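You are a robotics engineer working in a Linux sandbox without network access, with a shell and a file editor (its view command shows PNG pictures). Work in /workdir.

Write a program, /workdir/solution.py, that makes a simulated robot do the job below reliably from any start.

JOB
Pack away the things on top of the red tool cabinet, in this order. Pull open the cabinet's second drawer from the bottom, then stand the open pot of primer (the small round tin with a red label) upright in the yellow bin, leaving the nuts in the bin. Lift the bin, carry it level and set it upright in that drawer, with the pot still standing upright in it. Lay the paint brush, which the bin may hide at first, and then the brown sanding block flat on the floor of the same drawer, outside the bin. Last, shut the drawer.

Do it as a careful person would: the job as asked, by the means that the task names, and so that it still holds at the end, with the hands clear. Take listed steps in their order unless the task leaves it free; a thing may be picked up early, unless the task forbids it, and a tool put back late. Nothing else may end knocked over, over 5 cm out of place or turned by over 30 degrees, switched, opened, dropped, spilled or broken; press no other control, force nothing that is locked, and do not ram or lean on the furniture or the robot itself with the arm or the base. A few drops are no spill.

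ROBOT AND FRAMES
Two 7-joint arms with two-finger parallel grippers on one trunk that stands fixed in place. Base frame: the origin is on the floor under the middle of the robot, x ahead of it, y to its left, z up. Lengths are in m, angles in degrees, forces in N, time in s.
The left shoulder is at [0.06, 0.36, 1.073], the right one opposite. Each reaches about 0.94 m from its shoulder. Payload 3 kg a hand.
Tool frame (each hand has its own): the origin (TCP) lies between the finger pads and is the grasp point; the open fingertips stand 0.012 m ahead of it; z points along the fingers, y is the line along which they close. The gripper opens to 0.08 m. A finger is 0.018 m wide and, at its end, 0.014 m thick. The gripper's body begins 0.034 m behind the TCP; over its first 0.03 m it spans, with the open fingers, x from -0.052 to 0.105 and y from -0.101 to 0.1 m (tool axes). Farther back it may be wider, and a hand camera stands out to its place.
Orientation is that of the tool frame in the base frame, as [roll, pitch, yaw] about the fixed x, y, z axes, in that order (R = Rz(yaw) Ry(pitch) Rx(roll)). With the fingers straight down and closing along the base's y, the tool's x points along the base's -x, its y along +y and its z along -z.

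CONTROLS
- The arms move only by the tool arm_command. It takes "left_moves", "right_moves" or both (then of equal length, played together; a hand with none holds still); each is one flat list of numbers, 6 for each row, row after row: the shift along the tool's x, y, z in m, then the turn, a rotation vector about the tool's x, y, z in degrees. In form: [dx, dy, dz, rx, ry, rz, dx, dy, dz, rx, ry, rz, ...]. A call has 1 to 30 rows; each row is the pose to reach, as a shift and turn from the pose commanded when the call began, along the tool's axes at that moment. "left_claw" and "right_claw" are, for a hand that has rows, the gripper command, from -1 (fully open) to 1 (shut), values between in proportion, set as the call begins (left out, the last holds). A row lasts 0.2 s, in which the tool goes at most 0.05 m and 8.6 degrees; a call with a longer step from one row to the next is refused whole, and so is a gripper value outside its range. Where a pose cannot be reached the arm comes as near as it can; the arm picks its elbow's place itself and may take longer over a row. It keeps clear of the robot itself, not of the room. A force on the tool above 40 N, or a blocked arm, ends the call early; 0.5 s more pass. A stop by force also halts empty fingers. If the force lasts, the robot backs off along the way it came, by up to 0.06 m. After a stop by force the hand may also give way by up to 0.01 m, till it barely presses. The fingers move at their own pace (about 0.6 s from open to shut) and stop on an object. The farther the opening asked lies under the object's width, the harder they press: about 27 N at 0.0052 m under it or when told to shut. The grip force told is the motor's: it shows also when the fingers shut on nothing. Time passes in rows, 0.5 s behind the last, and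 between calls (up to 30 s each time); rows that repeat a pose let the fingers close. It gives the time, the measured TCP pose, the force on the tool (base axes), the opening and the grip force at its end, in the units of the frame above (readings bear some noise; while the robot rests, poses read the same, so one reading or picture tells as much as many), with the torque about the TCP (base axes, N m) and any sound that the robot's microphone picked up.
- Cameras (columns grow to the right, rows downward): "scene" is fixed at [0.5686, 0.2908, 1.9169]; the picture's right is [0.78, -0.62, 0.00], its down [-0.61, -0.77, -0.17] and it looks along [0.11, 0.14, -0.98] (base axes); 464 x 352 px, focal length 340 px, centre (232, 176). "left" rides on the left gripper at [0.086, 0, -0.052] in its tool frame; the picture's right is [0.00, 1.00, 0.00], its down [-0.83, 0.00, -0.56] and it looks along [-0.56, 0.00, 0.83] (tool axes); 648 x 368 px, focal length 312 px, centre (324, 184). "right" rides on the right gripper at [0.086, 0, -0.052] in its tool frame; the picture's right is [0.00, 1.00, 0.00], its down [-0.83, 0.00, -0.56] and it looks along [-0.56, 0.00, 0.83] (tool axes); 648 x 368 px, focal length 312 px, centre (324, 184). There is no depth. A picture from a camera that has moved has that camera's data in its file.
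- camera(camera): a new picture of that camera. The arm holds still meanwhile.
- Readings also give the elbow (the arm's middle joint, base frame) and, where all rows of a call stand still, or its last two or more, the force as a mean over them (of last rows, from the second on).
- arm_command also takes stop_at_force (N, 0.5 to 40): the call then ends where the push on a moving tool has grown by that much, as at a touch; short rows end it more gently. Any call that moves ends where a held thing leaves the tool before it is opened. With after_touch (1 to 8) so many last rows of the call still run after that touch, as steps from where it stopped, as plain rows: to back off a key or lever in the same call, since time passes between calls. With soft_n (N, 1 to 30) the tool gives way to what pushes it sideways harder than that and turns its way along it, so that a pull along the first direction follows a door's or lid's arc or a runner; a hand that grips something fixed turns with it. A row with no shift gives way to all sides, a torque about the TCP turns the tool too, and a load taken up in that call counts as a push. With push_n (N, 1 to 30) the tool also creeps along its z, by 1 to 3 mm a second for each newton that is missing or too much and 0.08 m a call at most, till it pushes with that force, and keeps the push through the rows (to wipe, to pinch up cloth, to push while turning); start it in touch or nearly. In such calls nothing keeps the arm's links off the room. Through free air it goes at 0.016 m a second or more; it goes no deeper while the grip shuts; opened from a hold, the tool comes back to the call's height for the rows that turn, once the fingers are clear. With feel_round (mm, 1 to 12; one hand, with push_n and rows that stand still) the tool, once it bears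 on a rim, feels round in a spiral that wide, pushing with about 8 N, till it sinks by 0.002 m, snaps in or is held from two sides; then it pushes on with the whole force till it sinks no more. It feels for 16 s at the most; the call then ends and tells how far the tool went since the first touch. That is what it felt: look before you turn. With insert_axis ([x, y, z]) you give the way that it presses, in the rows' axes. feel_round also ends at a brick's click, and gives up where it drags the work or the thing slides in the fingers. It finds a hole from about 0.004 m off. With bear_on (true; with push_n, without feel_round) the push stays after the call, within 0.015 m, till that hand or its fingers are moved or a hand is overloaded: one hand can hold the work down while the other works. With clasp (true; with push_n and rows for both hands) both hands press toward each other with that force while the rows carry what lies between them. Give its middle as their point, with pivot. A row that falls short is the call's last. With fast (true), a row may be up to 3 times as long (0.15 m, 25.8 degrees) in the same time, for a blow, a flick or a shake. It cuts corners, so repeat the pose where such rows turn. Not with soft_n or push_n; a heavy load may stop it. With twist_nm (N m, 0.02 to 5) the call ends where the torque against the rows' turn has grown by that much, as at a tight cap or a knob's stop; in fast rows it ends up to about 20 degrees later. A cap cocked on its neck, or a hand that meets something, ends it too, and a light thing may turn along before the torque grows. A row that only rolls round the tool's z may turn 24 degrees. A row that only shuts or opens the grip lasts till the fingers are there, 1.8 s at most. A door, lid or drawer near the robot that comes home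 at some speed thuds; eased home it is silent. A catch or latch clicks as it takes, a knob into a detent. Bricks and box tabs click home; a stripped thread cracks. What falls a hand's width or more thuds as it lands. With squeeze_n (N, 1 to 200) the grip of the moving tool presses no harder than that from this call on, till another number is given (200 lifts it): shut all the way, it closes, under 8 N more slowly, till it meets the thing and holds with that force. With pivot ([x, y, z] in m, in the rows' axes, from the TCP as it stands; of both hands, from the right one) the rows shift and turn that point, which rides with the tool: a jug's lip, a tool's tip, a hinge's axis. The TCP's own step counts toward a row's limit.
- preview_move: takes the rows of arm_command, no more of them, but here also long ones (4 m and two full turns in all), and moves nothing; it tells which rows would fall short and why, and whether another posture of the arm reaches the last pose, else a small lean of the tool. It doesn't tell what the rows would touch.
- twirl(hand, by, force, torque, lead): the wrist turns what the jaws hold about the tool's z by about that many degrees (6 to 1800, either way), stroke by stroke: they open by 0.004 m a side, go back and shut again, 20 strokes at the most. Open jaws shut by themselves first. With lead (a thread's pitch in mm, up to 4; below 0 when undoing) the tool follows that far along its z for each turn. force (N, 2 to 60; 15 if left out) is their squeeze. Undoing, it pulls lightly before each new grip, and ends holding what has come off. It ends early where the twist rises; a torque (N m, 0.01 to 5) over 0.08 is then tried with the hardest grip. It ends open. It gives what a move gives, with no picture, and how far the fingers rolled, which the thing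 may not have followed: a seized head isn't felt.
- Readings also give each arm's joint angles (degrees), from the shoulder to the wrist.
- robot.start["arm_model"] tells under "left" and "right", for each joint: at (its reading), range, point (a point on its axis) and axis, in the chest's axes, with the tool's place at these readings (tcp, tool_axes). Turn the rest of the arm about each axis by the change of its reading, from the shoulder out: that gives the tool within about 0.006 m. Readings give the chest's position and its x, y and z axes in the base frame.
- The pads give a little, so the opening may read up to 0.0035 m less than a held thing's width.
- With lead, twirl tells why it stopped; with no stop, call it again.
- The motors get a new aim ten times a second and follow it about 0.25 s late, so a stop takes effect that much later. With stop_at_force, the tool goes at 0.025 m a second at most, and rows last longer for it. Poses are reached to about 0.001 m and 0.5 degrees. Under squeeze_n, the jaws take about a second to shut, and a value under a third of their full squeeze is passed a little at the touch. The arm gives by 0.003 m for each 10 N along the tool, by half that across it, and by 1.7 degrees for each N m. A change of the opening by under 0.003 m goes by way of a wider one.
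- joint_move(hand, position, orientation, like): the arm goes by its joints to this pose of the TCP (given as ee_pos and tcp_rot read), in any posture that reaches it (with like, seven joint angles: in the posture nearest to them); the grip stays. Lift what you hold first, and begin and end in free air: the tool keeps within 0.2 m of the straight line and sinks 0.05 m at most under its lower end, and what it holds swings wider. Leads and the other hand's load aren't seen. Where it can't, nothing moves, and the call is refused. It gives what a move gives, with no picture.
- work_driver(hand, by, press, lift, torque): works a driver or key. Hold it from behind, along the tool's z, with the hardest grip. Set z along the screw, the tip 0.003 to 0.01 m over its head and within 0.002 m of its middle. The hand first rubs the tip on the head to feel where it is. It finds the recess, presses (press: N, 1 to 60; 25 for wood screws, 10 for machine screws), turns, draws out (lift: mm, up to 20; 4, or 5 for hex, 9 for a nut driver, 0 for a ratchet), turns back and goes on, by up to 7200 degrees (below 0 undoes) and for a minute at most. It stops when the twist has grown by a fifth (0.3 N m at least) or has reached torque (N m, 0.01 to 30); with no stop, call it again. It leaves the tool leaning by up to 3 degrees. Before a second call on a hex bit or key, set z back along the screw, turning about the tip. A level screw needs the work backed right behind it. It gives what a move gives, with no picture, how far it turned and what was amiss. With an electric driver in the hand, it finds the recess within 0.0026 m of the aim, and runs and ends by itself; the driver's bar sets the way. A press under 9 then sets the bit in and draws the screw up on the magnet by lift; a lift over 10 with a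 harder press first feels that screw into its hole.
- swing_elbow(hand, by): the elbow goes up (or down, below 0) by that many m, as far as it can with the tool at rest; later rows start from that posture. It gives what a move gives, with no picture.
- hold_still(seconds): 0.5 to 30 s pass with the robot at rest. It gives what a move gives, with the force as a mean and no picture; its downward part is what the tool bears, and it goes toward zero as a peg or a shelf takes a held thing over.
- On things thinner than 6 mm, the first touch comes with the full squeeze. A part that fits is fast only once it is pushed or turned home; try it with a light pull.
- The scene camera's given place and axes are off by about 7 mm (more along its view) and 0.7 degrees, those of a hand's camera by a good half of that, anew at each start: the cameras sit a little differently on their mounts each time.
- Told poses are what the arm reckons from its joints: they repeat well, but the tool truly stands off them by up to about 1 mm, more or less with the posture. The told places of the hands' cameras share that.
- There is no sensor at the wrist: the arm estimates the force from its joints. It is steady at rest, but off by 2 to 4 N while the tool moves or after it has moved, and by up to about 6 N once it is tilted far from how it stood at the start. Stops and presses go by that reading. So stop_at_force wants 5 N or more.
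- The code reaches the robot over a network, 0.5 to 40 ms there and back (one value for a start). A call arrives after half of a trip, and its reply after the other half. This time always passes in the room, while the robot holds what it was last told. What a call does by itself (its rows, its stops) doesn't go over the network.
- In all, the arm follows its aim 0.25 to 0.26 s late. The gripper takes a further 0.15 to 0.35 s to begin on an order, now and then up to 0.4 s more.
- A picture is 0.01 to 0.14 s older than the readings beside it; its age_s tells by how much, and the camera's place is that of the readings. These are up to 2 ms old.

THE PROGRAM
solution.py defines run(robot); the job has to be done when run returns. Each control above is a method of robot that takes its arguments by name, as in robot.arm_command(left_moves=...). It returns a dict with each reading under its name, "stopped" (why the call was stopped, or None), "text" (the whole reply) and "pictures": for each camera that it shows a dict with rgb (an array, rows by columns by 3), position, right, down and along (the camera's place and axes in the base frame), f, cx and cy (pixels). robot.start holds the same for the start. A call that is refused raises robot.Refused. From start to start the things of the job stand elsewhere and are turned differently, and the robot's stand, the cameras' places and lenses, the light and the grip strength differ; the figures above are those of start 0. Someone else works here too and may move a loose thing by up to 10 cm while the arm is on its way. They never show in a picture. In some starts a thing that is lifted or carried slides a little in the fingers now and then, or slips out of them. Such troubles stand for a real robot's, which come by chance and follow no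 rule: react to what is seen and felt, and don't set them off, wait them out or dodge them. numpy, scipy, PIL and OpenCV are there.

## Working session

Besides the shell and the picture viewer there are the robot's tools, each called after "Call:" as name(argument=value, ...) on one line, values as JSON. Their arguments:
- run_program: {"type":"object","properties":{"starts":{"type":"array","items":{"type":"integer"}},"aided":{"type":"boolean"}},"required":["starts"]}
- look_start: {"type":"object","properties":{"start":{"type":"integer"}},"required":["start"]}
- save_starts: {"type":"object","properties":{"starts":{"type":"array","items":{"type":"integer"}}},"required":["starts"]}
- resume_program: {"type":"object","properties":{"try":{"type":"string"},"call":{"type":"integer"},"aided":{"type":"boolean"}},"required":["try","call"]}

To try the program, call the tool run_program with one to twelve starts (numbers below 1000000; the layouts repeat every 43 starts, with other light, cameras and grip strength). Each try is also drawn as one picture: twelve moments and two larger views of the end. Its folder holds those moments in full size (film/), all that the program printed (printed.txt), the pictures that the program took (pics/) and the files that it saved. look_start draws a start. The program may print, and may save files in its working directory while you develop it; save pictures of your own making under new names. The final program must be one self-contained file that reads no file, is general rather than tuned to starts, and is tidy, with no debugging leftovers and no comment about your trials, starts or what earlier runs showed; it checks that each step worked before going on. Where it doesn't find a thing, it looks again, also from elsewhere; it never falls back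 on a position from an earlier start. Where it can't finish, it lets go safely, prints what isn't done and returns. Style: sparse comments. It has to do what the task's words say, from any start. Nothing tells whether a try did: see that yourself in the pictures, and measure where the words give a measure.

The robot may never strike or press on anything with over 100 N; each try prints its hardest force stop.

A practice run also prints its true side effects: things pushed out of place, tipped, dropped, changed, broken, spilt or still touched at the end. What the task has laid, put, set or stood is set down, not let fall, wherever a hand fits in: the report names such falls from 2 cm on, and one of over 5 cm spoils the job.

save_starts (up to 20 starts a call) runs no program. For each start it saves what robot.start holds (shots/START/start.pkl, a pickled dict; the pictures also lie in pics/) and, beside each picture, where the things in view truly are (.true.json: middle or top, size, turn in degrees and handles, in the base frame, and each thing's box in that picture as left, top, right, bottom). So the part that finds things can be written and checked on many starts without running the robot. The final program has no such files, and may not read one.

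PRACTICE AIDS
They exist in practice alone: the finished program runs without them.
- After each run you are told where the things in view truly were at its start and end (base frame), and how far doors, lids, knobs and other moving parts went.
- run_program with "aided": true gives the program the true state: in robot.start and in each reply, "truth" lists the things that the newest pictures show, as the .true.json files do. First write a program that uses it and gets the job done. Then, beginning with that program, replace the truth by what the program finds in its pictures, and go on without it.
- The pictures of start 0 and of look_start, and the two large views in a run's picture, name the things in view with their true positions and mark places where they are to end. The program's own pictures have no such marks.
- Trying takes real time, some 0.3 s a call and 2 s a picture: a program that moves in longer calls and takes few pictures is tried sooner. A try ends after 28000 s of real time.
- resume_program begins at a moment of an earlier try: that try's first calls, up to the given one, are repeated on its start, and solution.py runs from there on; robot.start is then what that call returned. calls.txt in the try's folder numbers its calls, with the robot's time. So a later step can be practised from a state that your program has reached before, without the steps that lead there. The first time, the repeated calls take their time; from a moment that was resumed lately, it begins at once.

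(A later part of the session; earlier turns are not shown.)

```bash
cd /workdir/dev; cat p2_plan.py p3_arm.py p4_things.py
```

```text
# ---------------------------------------------------------------- planning round obstacles

def block(T, low, high, radius=0.0):
    """An upright box between two corners of the frame T, its plan grown by a radius."""
    low, high = np.array(low, float), np.array(high, float)
    return (*apply(T, (low + high) / 2), T[0, 0], T[1, 0], *(high - low) / 2, radius)


def distance(points, box):
    x, y, z, c, s, hx, hy, hz, radius = box
    dx, dy = points[..., 0] - x, points[..., 1] - y
    a, b = np.abs(c * dx + s * dy) - hx, np.abs(c * dy - s * dx) - hy
    plan = np.hypot(np.maximum(a, 0), np.maximum(b, 0)) + np.minimum(np.maximum(a, b), 0) - radius
    height = np.abs(points[..., 2] - z) - hz
    return np.hypot(np.maximum(plan, 0), np.maximum(height, 0)) + np.minimum(np.maximum(plan, height), 0)


def clearance(poses, body, boxes):
    """For each pose of a body of balls, its least gap to the boxes, up to 0.05."""
    poses = np.reshape(poses, (-1, 4, 4))
    centres = body[:, :3] @ poses[:, :3, :3].transpose(0, 2, 1) + poses[:, None, :3, 3]
    middle = centres.mean(1)
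    spread = (np.linalg.norm(body[:, :3] - body[:, :3].mean(0), axis=1) + body[:, 3]).max()
    gaps = np.full(len(poses), .05)
    for box in boxes:
        near = distance(middle, box) < spread + gaps
        if near.any():
            gaps[near] = np.minimum(gaps[near], (distance(centres[near], box) - body[:, 3]).min(1))
    return gaps


def strain(spare, ample=0.06):
    return (1 - np.clip(spare / ample, 0, 1)) ** 2


STAND = [block(pose(), (-.25, -.5, .695), (.168, .5, .742)),
         block(pose(), (0, 0, 0), (0, 0, .7), .08),
         block(pose(), (0, 0, 0), (0, 0, .08), .22),
         block(pose(), (-.2, 0, .7), (-.06, 0, 2.0), .055),
         block(pose(), (-.03, .36, .7), (.06, .36, .87), .085),
         block(pose(), (-.03, -.36, .7), (.06, -.36, .87), .085)]


class Space:
    """Where one arm, with the given balls riding on its tool, is free to go."""

    def __init__(self, kin, boxes, other_arm, riding):
        self.kin, self.boxes, self.other_arm, self.riding = kin, boxes, other_arm, riding
        self.rng = np.random.default_rng(0)

    def room(self, q):
        """Spare distance of each posture; below zero it is not allowed."""
        q = np.atleast_2d(q)
        if not len(q):
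            return np.zeros(0)
        centres, radii, link = self.kin.body(q, self.riding)
        radii = radii + np.where(link < 6, .012, np.where(link == 6, .005, 0))
        spare = np.minimum(0.08, (self.kin.slack(q) - 3) / 200)
        spare = np.minimum(spare, (q[:, 3] - 31) / 200)
        middle = (centres.max(0) + centres.min(0)) / 2
        spread = np.linalg.norm(centres - middle, axis=2).max(0) + radii + 0.08
        for box, first in [(b, 0) for b in self.boxes] + [(b, 2) for b in STAND]:
            near = (distance(middle, box) < spread) & (link >= first)
            if near.any():
                spare = np.minimum(spare, (distance(centres[:, near], box) - radii[near]).min(1))
        apart = np.linalg.norm(middle[:, None] - self.other_arm[:, :3], axis=2) - self.other_arm[:, 3]
        i, j = np.nonzero(apart < spread[:, None] + .025)
        if len(i):
            d = np.linalg.norm(centres[:, i] - self.other_arm[j, :3], axis=2)
            spare = np.minimum(spare, (d - radii[i] - self.other_arm[j, 3] - .025).min(1))
        forearm = (link == 4) & (np.cumsum(link == 4) <= 3)
        for a, b, extra in ((link <= 1, link >= 5, 0.0), (forearm, link == 7, -.01)):
            A, B = centres[:, a], centres[:, b]
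            d2 = (A * A).sum(2)[:, :, None] + (B * B).sum(2)[:, None] - 2 * A @ B.transpose(0, 2, 1)
            d = np.sqrt(np.maximum(d2, 0)) - radii[a][:, None] - radii[b] - extra
            spare = np.minimum(spare, d.min((1, 2)))
        return spare

    def postures(self, T, count=72):
        q = self.kin.postures(T, count)
        return q[self.room(q) > 0]

    def best_room(self, *poses):
        """The room of the best posture at the tightest of some tool poses."""
        options = [self.kin.postures(T, 30) for T in poses]
        return min(self.room(q).max() for q in options) if all(map(len, options)) else -1.0

    def follow(self, starts, path, free=(), width=16):
        """Beam search for postures along a path of tool poses: the best cost and trail, or None.

        The elbow may be steered at the indices in `free`; elsewhere it moves as little as it can."""
        q = np.atleast_2d(starts)
        cost, trails = np.zeros(len(q)), q[:, None]
        for i, T in enumerate(path[1:], 1):
            if not len(q):
                break
            drift = self.kin.self_motion(q)
            steps = (0, -7, 7) if i in free else (0,)
            parent = np.tile(np.arange(len(q)), len(steps))
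            new, arrived = self.kin.settle(np.vstack([q + s * drift for s in steps]), T)
            change = np.linalg.norm(new - q[parent], axis=1)
            keep = arrived & (change < 32)
            new, parent, change = new[keep], parent[keep], change[keep]
            spare = self.room(new)
            total = cost[parent] + (strain(spare) + 2 * strain(spare, .012) + (change / 25) ** 2) / len(path)
            order = np.argsort(total)
            order = order[spare[order] > 0]
            cell = 9.0
            while True:
                distinct = np.sort(np.unique(np.floor(new[order] / cell), axis=0, return_index=True)[1])
                if len(distinct) <= width or cell > 100:
                    break
                cell *= 1.4
            order = order[distinct][:width]
            q, cost = new[order], total[order]
            trails = np.concatenate([trails[parent[order]], q[:, None]], 1)
        return (cost[0], trails[0]) if len(q) else None

    def retrace(self, trail, path):
        """The same as follow, by bending the trail of a path that was nearly the same."""
        guide = trail[np.linspace(0, len(trail) - 1, len(path)).round().astype(int)]
        q, arrived = map(np.concatenate, zip(*(self.kin.settle(g[None], T, 6) for g, T in zip(guide, path))))
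        spare = self.room(q)
        return (strain(spare).mean(), q) if arrived.all() and spare.min() > -.003 else None

    def line(self, a, b):
        sweep = np.radians(np.abs(b - a)) @ [.8, .8, .55, .55, .28, .28, .16]
        return np.linspace(a, b, int(sweep / 0.025) + 2)

    def route(self, start, goals, effort=500):
        """A free way in joint space to one of the goals, as a list of postures, or None."""
        goals = np.atleast_2d(goals)
        goals = goals[np.argsort(np.linalg.norm(goals - start, axis=1))]
        ends = np.vstack([start, goals])
        allowance = np.minimum(self.room(ends) - .003, .012)

        def free(a, b):
            q = self.line(a, b)
            need = (allowance + np.linalg.norm(q[:, None] - ends, axis=2) / 1500).min(1)
            good = self.room(q) >= np.minimum(need, .012)
            return q, len(q) if good.all() else int(np.argmin(good))

        def joined(a, b):
            q, n = free(a, b)
            return n == len(q)

        def grow(tree, target):
            nodes, parents = tree
            i = int(np.argmin(np.linalg.norm(np.array(nodes) - target, axis=1)))
            q, n = free(nodes[i], target)
            if n < len(q) and n < 5:
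                return False, False
            nodes.append(q[-1] if n == len(q) else q[n - 3])
            parents.append(i)
            return True, n == len(q)

        def trail(tree):
            i, out = len(tree[0]) - 1, []
            while i >= 0:
                out.append(tree[0][i])
                i = tree[1][i]
            return out

        for goal in goals[:3]:
            if joined(start, goal):
                return [start, goal]
        trees = ([start], [-1]), (list(goals), [-1] * len(goals))
        for k in range(effort):
            a, b = trees[k % 2], trees[1 - k % 2]
            centre = a[0][self.rng.integers(len(a[0]))]
            target = np.clip(centre + self.rng.normal(0, 28, 7), self.kin.low + 8, self.kin.high - 8)
            if grow(a, target)[0] and grow(b, a[0][-1])[1]:
                way = trail(trees[0])[::-1] + trail(trees[1])[1:]
                break
        else:
            return None
        for _ in range(60):
            if len(way) < 3:
                break
            i, j = np.sort(self.rng.choice(len(way) - 1, 2, replace=False))
            a = way[i] + (way[i + 1] - way[i]) * self.rng.choice([0, self.rng.random()])
            b = way[j + 1] + (way[j] - way[j + 1]) * self.rng.choice([0, self.rng.random()])
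            if joined(a, b):
                way = way[:i + 1] + [a, b] + way[j + 1:]
                way = way[:1] + [q for p, q in zip(way, way[1:]) if np.abs(p - q).max() > 1e-6]
        return way


# ---------------------------------------------------------------- driving the robot

class Trouble(Exception):
    """A step did not work out."""


class Arm:
    """One arm of the real robot. `readings` is shared and always holds the newest reply."""

    def __init__(self, robot, side, readings):
        self.robot, self.side, self.readings = robot, side, readings
        self.kin = Kinematics(side, robot.start)
        self.parked = None
        self.mount = inv(self.T) @ camera_pose(robot.start["pictures"][side])

    def read(self, name):
        return np.array(self.readings[f"{self.side}_{name}"], float)

    @property
    def q(self):
        return self.read("joint angles")

    @property
    def T(self):
        return pose(self.read("ee_pos"), Rotation.from_euler("xyz", self.read("tcp_rot"), degrees=True).as_matrix())

    @property
    def opening(self):
        return float(self.read("grip_width"))

    def riding(self):
        return np.vstack([HAND_BALLS, finger_balls(self.opening)])

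    def body(self, q=None):
        centres, radii, _ = self.kin.body(self.q if q is None else q, self.riding())
        return np.column_stack([centres[0], radii])

    def call(self, control, **arguments):
        reply = getattr(self.robot, control)(**arguments)
        self.readings.update(reply)
        DBG(self, control, arguments, reply)
        return reply["stopped"]

    def rows(self, poses, **options):
        """Plays tool poses as rows; tells why it stopped early, if it did."""
        for i in range(0, len(poses), 30):
            back, rows = inv(self.T), []
            for T in poses[i:i + 30]:
                D = back @ T
                rows += [*D[:3, 3], *Rotation.from_matrix(D[:3, :3]).as_rotvec(degrees=True)]
            stopped = self.call("arm_command", **{self.side + "_moves": [float(v) for v in rows]}, **options)
            if stopped:
                return stopped
        return None

    def slide(self, T, step=0.02, angle=4.0, **options):
        return self.rows(between(self.T, T, step, angle), **options)

    def grip(self, opening, **options):
        claw = float(np.clip(1 - opening / 0.04, -1, 1))
        self.call("arm_command", **{self.side + "_moves": [0.0] * 24, self.side + "_claw": claw}, **options)

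    def step(self, q, depth=0):
        T = self.kin.tool(q)
        try:
            return self.call("joint_move", hand=self.side, position=T[:3, 3].tolist(), like=q.tolist(),
                             orientation=Rotation.from_matrix(T[:3, :3]).as_euler("xyz", degrees=True).tolist())
        except self.robot.Refused as refusal:
            DBG(self, "refused", q, refusal)
            if depth == 2:
                raise Trouble(f"the {self.side} arm refused a move: {refusal}")
            return self.step((self.q + q) / 2, depth + 1) or self.step(q, depth + 1)

    def travel(self, way):
        """Runs along a way in joint space, in pieces short enough for the robot to keep to it."""
        for a, b in zip(way, way[1:]):
            tips = self.kin.frames(np.linspace(a, b, 9))[:, 7, :3, 3]
            length = np.linalg.norm(np.diff(tips, axis=0), axis=1).sum()
            n = int(np.ceil(max(length / 0.16, np.abs(b - a).max() / 40, 1e-3)))
            for q in np.linspace(a, b, n + 1)[1:]:
                stopped = self.step(q)
                if stopped:
                    raise Trouble(f"the {self.side} arm was stopped: {stopped}")


    def carry(self, space, path, trail):
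        """Runs a path in smooth rows, and steers the elbow back to the trail where it would stray."""
        i = 0
        while i < len(path):
            q, j = self.q[None], i
            while j < min(len(path), i + 10):
                q, arrived = self.kin.settle(q, path[j])
                spare, planned = space.room([q[0], trail[j]])
                if not arrived[0] or np.abs(q - trail[j]).max() > 14 or spare < min(planned - .005, .015):
                    break
                j += 1
            if j > i:
                stopped = self.rows(through([self.T] + path[i:j], .02, 5)[1:])
            else:
                stopped, j = self.step(self.kin.settle(trail[j][None], path[j])[0][0]), j + 1
            if stopped:
                return stopped
            i = j
        return None


# ---------------------------------------------------------------- the cabinet and the things
# The cabinet's frame lies on the floor under the middle of the handles: x into the cabinet, y to the left.

MAT, RIM, HANDLE, DRAWER_FLOOR = 0.96, 0.97, 0.545, 0.366
DRAWER_FRONT, WALL, WALL_TOP, NUTS = 0.044, 0.2985, 0.502, 0.013


def furniture(C, out):
    """Boxes round the cabinet with its drawer `out`. The first two are those that things stand on."""
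    D = C @ shift(x=-out)
    return [block(C, (.028, -.342, .05), (.49, .342, MAT)),
            block(D, (.03, -.3, .33), (.45, .3, DRAWER_FLOOR)),
            block(C, (.028, -.342, .9), (.042, .342, RIM)), block(C, (.477, -.342, .9), (.49, .342, RIM)),
            block(C, (.028, -.342, .9), (.49, -.328, RIM)), block(C, (.028, .328, .9), (.49, .342, RIM)),
            block(C, (-.005, -.29, .625), (.03, .29, .936)), block(C, (-.005, -.29, .05), (.03, .29, .33)),
            block(D, (-.005, -.29, .533), (.03, .29, .558)), block(D, (.028, -.315, .34), (.046, .315, .561)),
            block(D, (.03, -.306, .34), (.45, -.291, .507)), block(D, (.03, .291, .34), (.45, .306, .507)),
            block(C, (.08, -.41, .86), (.44, -.34, .95)),
            block(C, (-.225, -2, 0), (.52, -.5, .9)), block(C, (-.12, -1.2, .8), (.45, -.64, 1.6)),
            block(C, (.02, .54, 0), (.6, 1.5, 2.2)), block(C, (.62, -2, 0), (.8, 2, 2.5))]


Grasp = namedtuple("Grasp", "T opening width price")
RED, TAN, YELLOW, PALE, DARK, CABINET, UNSURE = range(7)


def corners(*spans):
    return np.array(list(itertools.product(*spans)), float)


def ring(radius, z, count=24):
    angles = np.linspace(0, 2 * np.pi, count, endpoint=False)
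    return np.column_stack([radius * np.cos(angles), radius * np.sin(angles), np.full(count, z)])


def tip_depth(tilt):
    """How far the fingertips reach below the grasp point."""
    return .012 * np.cos(np.radians(tilt)) + .009 * abs(np.sin(np.radians(tilt)))


def headroom(tilt):
    """How far the gripper's body stays above the grasp point."""
    c, s = np.cos(np.radians(tilt)), np.sin(np.radians(tilt))
    return min(.034 * c - .02 * abs(s), .044 * c - .052 * s)


class Thing:
    """A loose thing. Its frame lies under its middle, x along its length.

    Each of its `looks` has convex parts, and how much each colour inside their outline speaks for it."""
    name, half, height, weight, sag = "", (0, 0), 0.0, 0.0, 0.0
    press_points, looks, period = (), (), 360

    def __init__(self):
        self.pose, self.error = None, np.inf

    def outline(self):
        return [part for parts, _ in self.looks for part in parts]

    def boxes(self, grow=0.0):
        x, y = self.half
        return [block(self.pose, (-x, -y, 0), (x, y, self.height), grow)]

    def balls(self):
        x, y = self.half
        counts = np.ceil(np.array([2 * x, 2 * y, self.height]) / .03).astype(int) + 1
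        return balls(.007, (.006 - x, .006 - y, .007), (x - .006, y - .006, self.height - .007), counts=counts)


class Pot(Thing):
    name, half, height, weight, period = "pot", (.052, .052), .074, 3.5, 0
    looks = (([ring(.046, .074)], (1, 0, -.6, .6, -.3)),
             ([np.vstack([ring(.051, 0), ring(.051, .074)])], (1.5, 0, 0, 0, 0)))

    def boxes(self, grow=0.0):
        return [block(self.pose, (0, 0, 0), (0, 0, self.height), .052 + grow)]

    def balls(self):
        return np.insert(np.vstack([ring(.04, z, 15) for z in (.012, .037, .062)]), 3, .012, 1)

    def grasps(self):
        return [Grasp(turn("z", yaw) @ pointing(0, side * .0495, self.height - .007, 0, tilt), .034, .003,
                      abs(tilt - 8) / 80)
                for yaw in range(0, 360, 15) for side in (-1, 1) for tilt in (-45, -38, -28, 0, 10, 20, 30, 38, 45)]


class Bin(Thing):
    """Its low end points along x."""
    name, half, height, weight, sag = "bin", (.1175, .075), .125, 8.4, 4.5
    looks = (([np.vstack([corners(x, y, [0]) * (.113, .0715, 0), corners(x, y, [z]) * (.113 + z / 28, .0715 + z / 42, 1)])
               for x, y, z in (((-1, 1), (-1, 1), .07), ((-1, 1), (-1, -.95), .125), ((-1, 1), (.95, 1), .125),
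                               ((-1, -.94), (-1, 1), .125))], (-.25, -.25, 1, -.5, -1)),)

    def boxes(self, grow=0.0):
        if grow:
            return super().boxes(grow)
        return [block(self.pose, (-.1175, -.075, 0), (.1175, -.068, .125)),
                block(self.pose, (-.1175, .068, 0), (.1175, .075, .125)),
                block(self.pose, (-.1175, -.075, 0), (-.1, .075, .125)),
                block(self.pose, (.108, -.075, 0), (.1175, .075, .072))]

    def grasps(self):
        return [Grasp(pointing(0, side * .0695, self.height - min(.02, headroom(tilt) - .005), yaw, tilt), .03, .003,
                      abs(tilt) / 40)
                for side in (-1, 1) for yaw in (0, 180) for tilt in (-10, 0, 10, 20, 28)]


class Brush(Thing):
    """Its bristles point along x."""
    name, half, height, weight = "brush", (.11, .026), .017, 0.5
    press_points = ((.035, 0, .016), (-.07, 0, .017))
    looks = (([np.vstack([corners([x], (-y, y), (.005, .012)) for x, y in part]) for part in (
        ((-.111, .005), (-.102, .013), (-.086, .0165), (-.04, .0105)), ((-.04, .0105), (-.025, .0115)),
        ((-.025, .0115), (-.0065, .02), (.0165, .0245)))], (1, 0, 0, 0, -1)),
             ([corners((.018, .054), (-.025, .025), (.002, .015))], (-1, 0, 0, .7, -.1)))

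    def grasps(self):
        return [Grasp(pointing(x, 0, .002 + tip_depth(tilt), yaw, tilt), opening, width, price + abs(tilt) / 80)
                for x, opening, width, price in ((.035, .08, .05, 0), (-.075, .065, .03, .25))
                for yaw in (0, 180) for tilt in (-12, 0, 12, 24, 36)]


class Block(Thing):
    name, half, height, weight, period = "sanding block", (.055, .031), .03, 0.5, 180
    looks = (([corners((-.0545, .0545), (-.0305, .0305), (.003, .028))], (-.5, 1, 0, -.3, -1)),)
    press_points = ((0, 0, .03),)

    def grasps(self):
        return [Grasp(pointing(0, 0, tip + tip_depth(tilt), yaw, tilt), .08, .061, 20 * tip + abs(tilt) / 80)
                for tip in (.005, .014) for yaw in (0, 180) for tilt in (-12, 0, 12, 24, 36)]
```

```bash
cd /workdir/dev; cat p5_view.py p5_eyes.py
```

```text
# ---------------------------------------------------------------- pictures

def climb(score, start, steps, rounds=5):
    """Pattern search for a nearby maximum, halving the steps each round. Gives the score and the place."""
    x, moves = np.array(start, float), np.diag(steps).astype(float)
    best = score(x)
    for _ in range(rounds):
        for _ in range(12):
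            before = x
            for move in moves:
                for trial in (x + move, x - move):
                    if (value := score(trial)) > best:
                        best, x = value, trial
                        break
            if x is before:
                break
            if (value := score(2 * x - before)) > best:
                best, x = value, 2 * x - before
        moves /= 2
    return best, x


def nudge(x):
    """A small pose from a shift and a rotation vector in degrees."""
    return pose(x[:3], Rotation.from_rotvec(x[3:], degrees=True).as_matrix())


def pick(image, pixels):
    """Values of an image between its pixels; zero outside."""
    grid = np.reshape(pixels, (-1, pixels.shape[-2], 2)).astype(np.float32)
    return cv2.remap(image, grid, None, cv2.INTER_LINEAR).reshape(pixels.shape[:-1] + image.shape[2:])


class View:
    """One picture, sorted into colours, with what is known to block its rays."""

    def __init__(self, picture, correction=np.eye(4)):
        self.f, self.centre = picture["f"], np.array([picture["cx"], picture["cy"]])
        self.place(camera_pose(picture) @ correction)
        self.rgb = cv2.GaussianBlur(picture["rgb"].astype(np.float32), (0, 0), .7)
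        self.light = self.rgb.mean(2)
        r, g, b = np.log(self.rgb + 6).transpose(2, 0, 1)
        warm, sallow = r - g, g - b
        plain = (np.hypot(warm, sallow) < .2) & (self.light > 25) & (self.light < 100)
        if plain.mean() > .03:
            warm, sallow = warm - np.median(warm[plain]), sallow - np.median(sallow[plain])
        hue, chroma = np.degrees(np.arctan2(sallow, warm)), np.hypot(warm, sallow)
        self.colours = np.select([(np.abs(hue) < 28) & (chroma > .22),
                                  (hue > 35) & (hue < 71) & (chroma > .22) & (self.light > 55),
                                  (hue >= 71) & (hue < 110) & (chroma > .36),
                                  self.light > 110], [RED, TAN, YELLOW, PALE], DARK)
        self.redness = np.clip(warm / .35 - .3, 0, 1) * (np.abs(hue) < 35) * self.rgb[..., 0] / 200
        self.depth = np.full(self.light.shape, 9.0, np.float32)

    def place(self, T):
        self.T, self.back, self.eye = T, inv(T), T[:3, 3]

    def pixels(self, points):
        local = apply(self.back, points)
        return local[..., :2] / np.maximum(local[..., 2:], .01) * self.f + self.centre

    def rays(self, pixels=None):
        if pixels is None:
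            pixels = np.indices(self.light.shape)[::-1].transpose(1, 2, 0)
        return unit(np.insert((pixels - self.centre) / self.f, 2, 1.0, -1)) @ self.T[:3, :3].T

    def lift(self, pixels, z):
        rays = self.rays(pixels)
        return self.eye + rays * (z - self.eye[2]) / rays[..., 2:]

    def hide(self, boxes=(), body=()):
        """Notes how far each ray gets before it meets one of the boxes or balls."""
        rays = self.rays().astype(np.float32)
        for x, y, z, c, s, hx, hy, hz, radius in boxes:
            R = np.array([[c, -s, 0], [s, c, 0], [0, 0, 1]], np.float32)
            pace = 1 / (np.tensordot(R.T, rays, (1, 2)) + 1e-9)
            middle = (((x, y, z) - self.eye) @ R).astype(np.float32)[:, None, None] * pace
            half = np.float32([hx + radius, hy + radius, hz])[:, None, None] * np.abs(pace)
            near, far = (middle - half).max(0), (middle + half).min(0)
            self.depth = np.where((near > 0) & (near < far), np.minimum(self.depth, near), self.depth)
        for *centre, radius in body:
            to = np.float32(centre - self.eye)
            if to @ to > radius ** 2:
                self.depth[rays @ to > np.sqrt(to @ to - radius ** 2)] = 0

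    def cover(self, thing, T):
        margin = 2 * int(.004 * self.f / np.linalg.norm(apply(T, UP * thing.height) - self.eye)) + 3
        self.depth[cv2.dilate(self.stencil([thing.balls()[:, :3]] + thing.outline(), T), np.ones((margin, margin))) > 0] = 0

    def shows(self, points):
        return pick(self.depth, self.pixels(points)) > np.linalg.norm(points - self.eye, axis=-1) - .02

    def window(self, area, height):
        """The pixels that can show a thing of this height which stands in an area."""
        rays, window = self.rays(), np.zeros(self.light.shape, bool)
        for z in np.linspace(.002, height, 2 + int(height / .02)):
            reach = (area.T[2, 3] + z - self.eye[2]) / np.minimum(rays[..., 2], -1e-6)
            local = apply(inv(area.T), self.eye + reach[..., None] * rays)
            window |= (reach > 0) & (reach < self.depth) & (np.abs(local[..., :2]) < area.half).all(-1)
        return window

    def outlines(self, parts, T):
        return [cv2.convexHull(np.int32(np.clip(self.pixels(apply(T, part)), -3000, 3000) * 16)) for part in parts]

    def stencil(self, parts, T, scale=1):
        """The outline of some convex parts at a pose, as a mask. With a scale it has room round the picture."""
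        mask = np.zeros(self.light.shape, np.uint8)
        for outline in self.outlines(parts, T):
            cv2.fillConvexPoly(mask, outline // scale + np.int32(self.centre * 16 * (1 - 1 / scale)), 1, shift=4)
        return mask

    def total(self, image, parts, T):
        return cv2.sumElems(cv2.copyTo(image, self.stencil(parts, T)))[0]

    def area_of(self, parts, T):
        return max(1, 9 * int(self.stencil(parts, T, 3).sum()))


def hand_correction(picture, tool, opening):
    """What a hand camera's told pose lacks, from where the edges of the finger pads lie in its picture."""
    view = View(picture)
    light = np.log(view.light + 10)
    shifts = np.array(list(itertools.product(np.arange(-44, 44.1, .5), repeat=2)))[:, None]
    edge = np.vstack([np.linspace((.009, .009, .007), (.009, .009, -.005), 10),
                      np.linspace((.007, .008, -.0055), (-.003, .0083, -.0055), 10)]) + (0, opening / 2, 0)
    corners, found = [], []
    for side in (-1, 1):
        points = apply(tool, edge * (1, side, 1))
        pixels = view.pixels(points) + shifts
        inside = pixels[..., 1] < len(light) - 1
        contrast = sum(np.clip(pick(light, pixels + (side * d, 0)) - pick(light, pixels - (side * d, 0)), -.3, most)
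                       for d, most in ((1.2, 1), (4, .4)))
        corners.append(points[9])
        found.append(pixels[np.argmax((contrast * inside).sum(1) / np.maximum(inside.sum(1), 14)), 9])

    def residuals(x):
        view.place(camera_pose(picture) @ nudge(x))
        return np.concatenate([(view.pixels(corners) - found).ravel() / 1.5, x[:3] / .004, x[3:] / .4])

    fit = least_squares(residuals, np.zeros(6), x_scale=[.004] * 3 + [.4] * 3)
    return nudge(fit.x) if fit.cost < 15 else np.eye(4)


# ---------------------------------------------------------------- finding things

Area = namedtuple("Area", "T half")
Sighting = namedtuple("Sighting", "pose fit shown clear")


def rim_marks(count=40):
    """Points along the middle of the cabinet's rim, and the outward direction at each."""
    t = np.linspace(-.94, .94, count)
    points = [(.2607 + s * .2255, .335 * k, RIM) for s in (-1, 1) for k in t]
    points += [(.26 + .225 * k, s * .335, RIM) for s in (-1, 1) for k in t]
    return np.array(points), np.repeat([(-1, 0, 0), (1, 0, 0), (0, -1, 0), (0, 1, 0)], count, 0)


def guess_cabinet(view):
    """The cabinet's pose, by sliding the rim over a map of the picture at the rim's height."""
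    cell, (points, outward) = .006, rim_marks()
    xs, ys = np.arange(-.2, 1.7, cell), np.arange(-1.3, 1.3, cell)
    grid = corners(xs, ys, [RIM]).reshape(len(xs), len(ys), 3)
    red = cv2.dilate(pick(np.minimum(view.redness, .5), view.pixels(grid)), np.ones((2, 2)))
    dark = pick(np.float32(view.colours == DARK), view.pixels(grid))
    found = []
    for yaw in np.arange(-90, 90, 1.5):
        score = 0
        for image, width, weight in ((red, 0, 1), (red, -.02, -1), (dark, -.025, .15)):
            kernel = np.zeros((151, 151), np.float32)
            cells = apply(turn("z", yaw), points - (.26, 0, 0) + width * outward)[:, :2] / cell
            kernel[tuple(cells.round().astype(int).T + 75)] = weight / len(cells)
            score = score + cv2.filter2D(image, -1, kernel, borderType=cv2.BORDER_CONSTANT)
        best = np.unravel_index(score.argmax(), score.shape)
        found.append((score[best], *grid[best][:2], yaw))
    _, x, y, yaw = max(found)
    if (x, y) @ turn("z", yaw)[:2, 0] < 0:
        yaw += 180
    return flat(x, y, 0, yaw) @ shift(x=-.26)


def fit_rim(view, C, camera_doubt, cabinet_doubt, pivot=np.eye(4)):
    """Moves camera and cabinet, each as far as it is in doubt (m, degrees), till the rim fits the picture.

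    Gives the camera's change, the cabinet's pose and the share of each of the four sides that was seen."""
    told, (points, outward) = view.T, rim_marks()
    doubts = np.concatenate([np.repeat(camera_doubt, 3), np.repeat(cabinet_doubt, (2, 1))])
    noise = np.linalg.norm(apply(C, (.26, 0, RIM)) - view.eye) / view.f
    band = np.repeat([-.5, 1, -.5], 20) / 20

    def place(x):
        change = pivot @ nudge(x[:6]) @ inv(pivot)
        view.place(told @ change)
        return change, C @ flat(.26 + x[6], x[7], 0, x[8]) @ shift(x=-.26)

    def misses(x):
        back = inv(place(x)[1])
        return ((apply(back, view.lift(pixels, RIM)) - points) * outward).sum(1)

    x = np.zeros(9)
    for reach in (.06, .03, .02):
        offsets = np.arange(-reach, reach, .0005)[:, None]
        cabinet = place(x)[1]
        across = view.pixels(apply(cabinet, points[:, None] + offsets * outward[:, None]))
        ridge = cv2.filter2D(pick(view.redness, across), -1, band[None])[:, 30:-30]
        pixels = across[np.arange(len(points)), ridge.argmax(1) + 30]
        seen = (ridge.max(1) > .12) & (pick(np.ones_like(view.light), across)[:, 26:-26].min(1) > (reach < .03) - .01)
        for scale in (6, 1):
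            x = least_squares(lambda x: np.concatenate([np.arcsinh(misses(x)[seen] / noise / scale), x / doubts]),
                              x, x_scale=doubts).x
    seen &= np.abs(misses(x)) < 2 * noise
    return *place(x), seen.reshape(4, -1).mean(1)


def drawer_out(view, C):
    """How far the drawer stands out, by its bright handle, red front and dark inside; None if they don't show."""
    outs = np.arange(.06, .39, .001)
    marks = corners(-outs, np.linspace(-.27, .27, 28), [.559]).reshape(len(outs), -1, 3)

    def share(colour, x):
        return pick(np.float32(view.colours == colour), view.pixels(apply(C, marks + (x, 0, 0))))

    shown = view.shows(apply(C, marks)) & view.shows(apply(C, marks + (.065, 0, 0)))
    match = share(PALE, .012) * share(RED, .037) * share(DARK, .065)
    match *= (2 + share(PALE, .025) - share(PALE, .033)) / 3
    match = np.convolve((match * shown).sum(1) / np.maximum(shown.sum(1), 8), np.hanning(7) / 3, "same")
    return outs[match.argmax()] if match.max() > .35 else None


def polish_pot(view, T, window):
    """Moves a pot so that its bright rim lies on the one in the picture. Gives how clear that is, and the pose."""
    blue, known = np.log(view.rgb[..., 2] + 15), np.float32(window)
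    distance = np.linalg.norm(T[:3, 3] - view.eye)
    width = max(.0025, 1.8 * distance / view.f)
    rings = [ring(.0505 + d, Pot.height, 60) + T[:3, 3] for d in (0, width, -width)]

    def ridge(offsets):
        rim, outer, inner = (view.pixels(points + offsets[..., None, :]) for points in rings)
        steps = [np.clip(pick(blue, rim) - pick(blue, other), -.15, .3) for other in (outer, inner)]
        return ((steps[0] + .6 * steps[1]) * (pick(known, outer) > .99)).mean(-1)

    offsets = np.arange(-.033, .034, .0015)
    offsets = corners(offsets, offsets, (-.003, 0, .003) if distance < .4 else [0])
    offset = offsets[np.argmax(ridge(offsets) - 2 * np.linalg.norm(offsets, axis=1))]
    clear, offset = climb(ridge, offset, (.001, .001, .001 * (distance < .4)), 2)
    return clear, shift(*offset[:2]) @ T


def first_guesses(view, thing, area, evidence):
    """Poses that put the thing on the largest patches of its colour."""
    middle = np.vstack(thing.looks[0][0]).mean(0)
    level = area.T[2, 3] + middle[2]
    density = view.f / max(.1, (level - view.eye[2]) / min(view.T[2, 2], -.5))
    thick = cv2.morphologyEx(np.uint8(evidence > .5), cv2.MORPH_OPEN, np.ones((max(2, int(.4 * thing.half[1] * density)),) * 2))
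    _, _, stats, centres = cv2.connectedComponentsWithStats(thick)
    for i in np.argsort(-stats[1:, 4])[:4] + 1:
        if stats[i, 4] > .1 * np.prod(thing.half) * density ** 2:
            p = view.lift(centres[i], level)
            yield [(*(p - apply(turn("z", yaw), middle))[:2], yaw) for yaw in range(0, thing.period or 1, 15)]


def evidence_for(view, thing, area):
    """The pixels that can show the thing in an area, and for each of its looks what each pixel says."""
    window, colours = view.window(area, thing.height), view.colours
    if isinstance(thing, Pot):
        colours = np.where((colours == PALE) & ~view.window(area, .002), UNSURE, colours)
    return window, [np.float32([*weights, min(weights[RED], 0), 0])[colours] * window for _, weights in thing.looks]


def sight(view, thing, area, guess=None):
    """The best match of a thing that stands in an area. One that is turned like the guess is preferred."""
    window, evidence = evidence_for(view, thing, area)
    back, limit = inv(area.T), np.add(area.half, .015 - thing.half[1])

    def at(x):
        return flat(*apply(area.T, (*np.clip(apply(back, (*x[:2], 0))[:2], -limit, limit), 0)), x[2])

    def score(x):
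        T = at(x)
        total = sum(view.total(image, parts, T) for image, (parts, _) in zip(evidence, thing.looks))
        if guess is not None and abs(wrap(x[2] - yaw_of(guess))) < 45:
            total *= 1 + .05 * np.linalg.norm(T[:3, 3] - view.eye)
        return total - 1e3 * np.hypot(*T[:2, 3] - x[:2])

    steps = np.array([.016, .016, 8 if thing.period else 0])
    matches = [climb(score, x, steps, 3) for turned in first_guesses(view, thing, area, evidence[0])
               for x in sorted(turned, key=score)[-4:]]
    matches = [climb(score, x, steps / 6, 3) for _, x in sorted(matches, key=lambda m: m[0])[-2:]]
    guesses = [] if guess is None else [(*guess[:2, 3], yaw_of(guess))]
    matches += [climb(score, x, steps / 3, 4) for x in guesses]
    best, x = max(matches, key=lambda m: m[0], default=(0, None))
    if best <= 0:
        return Sighting(None, 0, 0, 0)
    clear, T = 1, at(x)
    if isinstance(thing, Pot):
        clear, T = max((polish_pot(view, at(x), window) for x in [x] + guesses), key=lambda m: m[0])
    parts, whole = thing.looks[0][0], view.stencil(thing.outline(), T)
    halo = 2 * int(.012 * view.f / np.linalg.norm(T[:3, 3] - view.eye)) + 3
    inside = view.stencil(parts, T)
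    around = cv2.dilate(whole, np.ones((halo, halo))) - cv2.dilate(whole, np.ones((3, 3)))
    good, bad, stray = ((evidence[0] * mask).clip(0).sum() for mask in (inside, -1.0 * inside, around))
    return Sighting(T, good / (good + bad + stray + 1), good / view.area_of(parts, T), clear)


def absent(view, thing, area):
    """Whether the picture plainly shows that a thing is not where it was."""
    parts = thing.looks[0][0]
    against = np.float32(evidence_for(view, thing, area)[1][0] < 0)
    return view.total(against, parts, thing.pose) > .5 * view.area_of(parts, thing.pose)


class Eyes:
    """Keeps what a job knows of the room in step with the pictures."""

    def __init__(self, job):
        self.job = job
        self.corrections = {"scene": np.eye(4)}
        for arm in job.arms:
            picture = self.picture(arm.side)
            self.corrections[arm.side] = hand_correction(picture, arm.T, arm.opening)

    def picture(self, camera):
        return self.job.robot.camera(camera=camera)["pictures"][camera]

    def view(self, camera):
        view = View(self.picture(camera), self.corrections[camera])
        SHOT(self, camera, view)
        for arm in self.job.arms:
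            body = moved(arm.T, finger_balls(arm.opening)) if arm.side == camera else arm.body()
            view.hide(body=body + (0, 0, 0, .003 if arm.side == camera else .012))
        return view

    def find_cabinet(self):
        """A first, rough place of the cabinet from the scene camera. Tells whether it was found."""
        view = self.view("scene")
        _, self.job.cabinet, sides = fit_rim(view, guess_cabinet(view), (.007, .7), (.05, 5))
        return np.sort(sides)[1] > .15

    def measure_cabinet(self, arm):
        """Its exact place from a hand camera above it; the scene camera is then set to agree."""
        view = self.view(arm.side)
        change, C, sides = fit_rim(view, self.job.cabinet, (.0007, .3), (.03, 3), pose(inv(arm.mount)[:3, 3]))
        if min(sides[:2].max(), sides[2:].max()) < .4 or gap(C, self.job.cabinet)[0] > .05:
            return False
        self.job.cabinet = C
        self.corrections[arm.side] = self.corrections[arm.side] @ change
        self.update(view, self.job.things)
        return True

    def align_scene(self):
        view = self.view("scene")
        change, _, sides = fit_rim(view, self.job.cabinet, (.007, .7), (.0005, .05))
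        if np.sort(sides)[1] > .15:
            self.corrections["scene"] = self.corrections["scene"] @ change

    def areas(self, thing):
        job, areas = self.job, {}
        areas["top"] = Area(job.cabinet @ shift(.26, 0, MAT), (.216, .326))
        if job.out > .15:
            areas["drawer"] = Area(job.cabinet @ shift((DRAWER_FRONT + .06 - job.out) / 2, 0, DRAWER_FLOOR),
                                   ((job.out + .06 - DRAWER_FRONT) / 2, .285))
        if thing is job.pot and job.bin.pose is not None:
            areas["bin"] = Area(job.bin.pose @ shift(z=NUTS), (.11, .068))
        return areas

    def follow(self, view, thing):
        """Moves a thing to where the view shows it, or forgets it if it is gone. Tells whether it was seen."""
        job, before = self.job, thing.pose
        areas, place, seen = self.areas(thing), job.place_of(thing), []
        for name, area in areas.items():
            sighting = sight(view, thing, area, before if name == place else None)
            if sighting.pose is not None:
                expected = name == place and np.linalg.norm((sighting.pose - before)[:3, 3]) < .03
                if sighting.fit > (.7 if expected else .84) and sighting.shown > (.18 if expected else .4):
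                    seen.append((expected, name == "bin", sighting.fit * sighting.shown ** .3, sighting))
        if not seen:
            if place in areas and absent(view, thing, areas[place]):
                job.put(thing, None)
            return False
        T, _, shown = max(seen, key=lambda s: s[:3])[3]
        error = .007 * np.linalg.norm(T[:3, 3] - view.eye) / np.sqrt(shown)
        if before is not None:
            spin = wrap((yaw_of(T) - yaw_of(before)) * 360 / thing.period) * thing.period / 360 if thing.period else 0
            T = flat(*T[:3, 3], yaw_of(before) + spin)
            if error > 1.5 * thing.error and gap(T, before)[0] + np.radians(abs(spin)) * thing.half[0] < 2 * error:
                return True
        job.put(thing, T, error)
        return True

    def update(self, view, things):
        """Follows some things in a view. Gives those that were seen."""
        job, seen = self.job, []
        fixed = furniture(job.cabinet, job.out)
        view.hide(fixed[:1] + fixed[6:8] + STAND)
        out = drawer_out(view, job.cabinet)
        if out is not None and abs(out - job.out) > .004 + .008 * (view.eye[2] - HANDLE):
            job.set_out(out)
        view.hide(furniture(job.cabinet, job.out)[8:12])
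        rim = view.stencil([corners(*spans, (MAT, RIM)) for spans in (
            ((.02, .046), (-.35, .35)), ((.475, .5), (-.35, .35)), ((.02, .5), (-.35, -.324)), ((.02, .5), (.324, .35)))],
            job.cabinet)
        view.colours = np.where(rim & (view.colours == RED), CABINET, view.colours)
        for thing in (job.bin, job.pot, job.block, job.brush):
            if thing in things and self.follow(view, thing):
                seen.append(thing)
            if thing is job.bin and thing.pose is not None:
                view.hide(thing.boxes())
            if thing is job.pot and thing.pose is not None:
                view.cover(thing, thing.pose)
        CHECK(self, view, things, seen)
        return seen

    def survey(self, camera="scene", things=None):
        return self.update(self.view(camera), things or self.job.things)

    def look_past(self, arm, held, T):
        """A look with the hand camera past a thing that is held at the pose T."""
        view = self.view(arm.side)
        view.cover(held, T)
        return self.update(view, [t for t in self.job.things if t is not held and not self.job.rides(t, held)])
```

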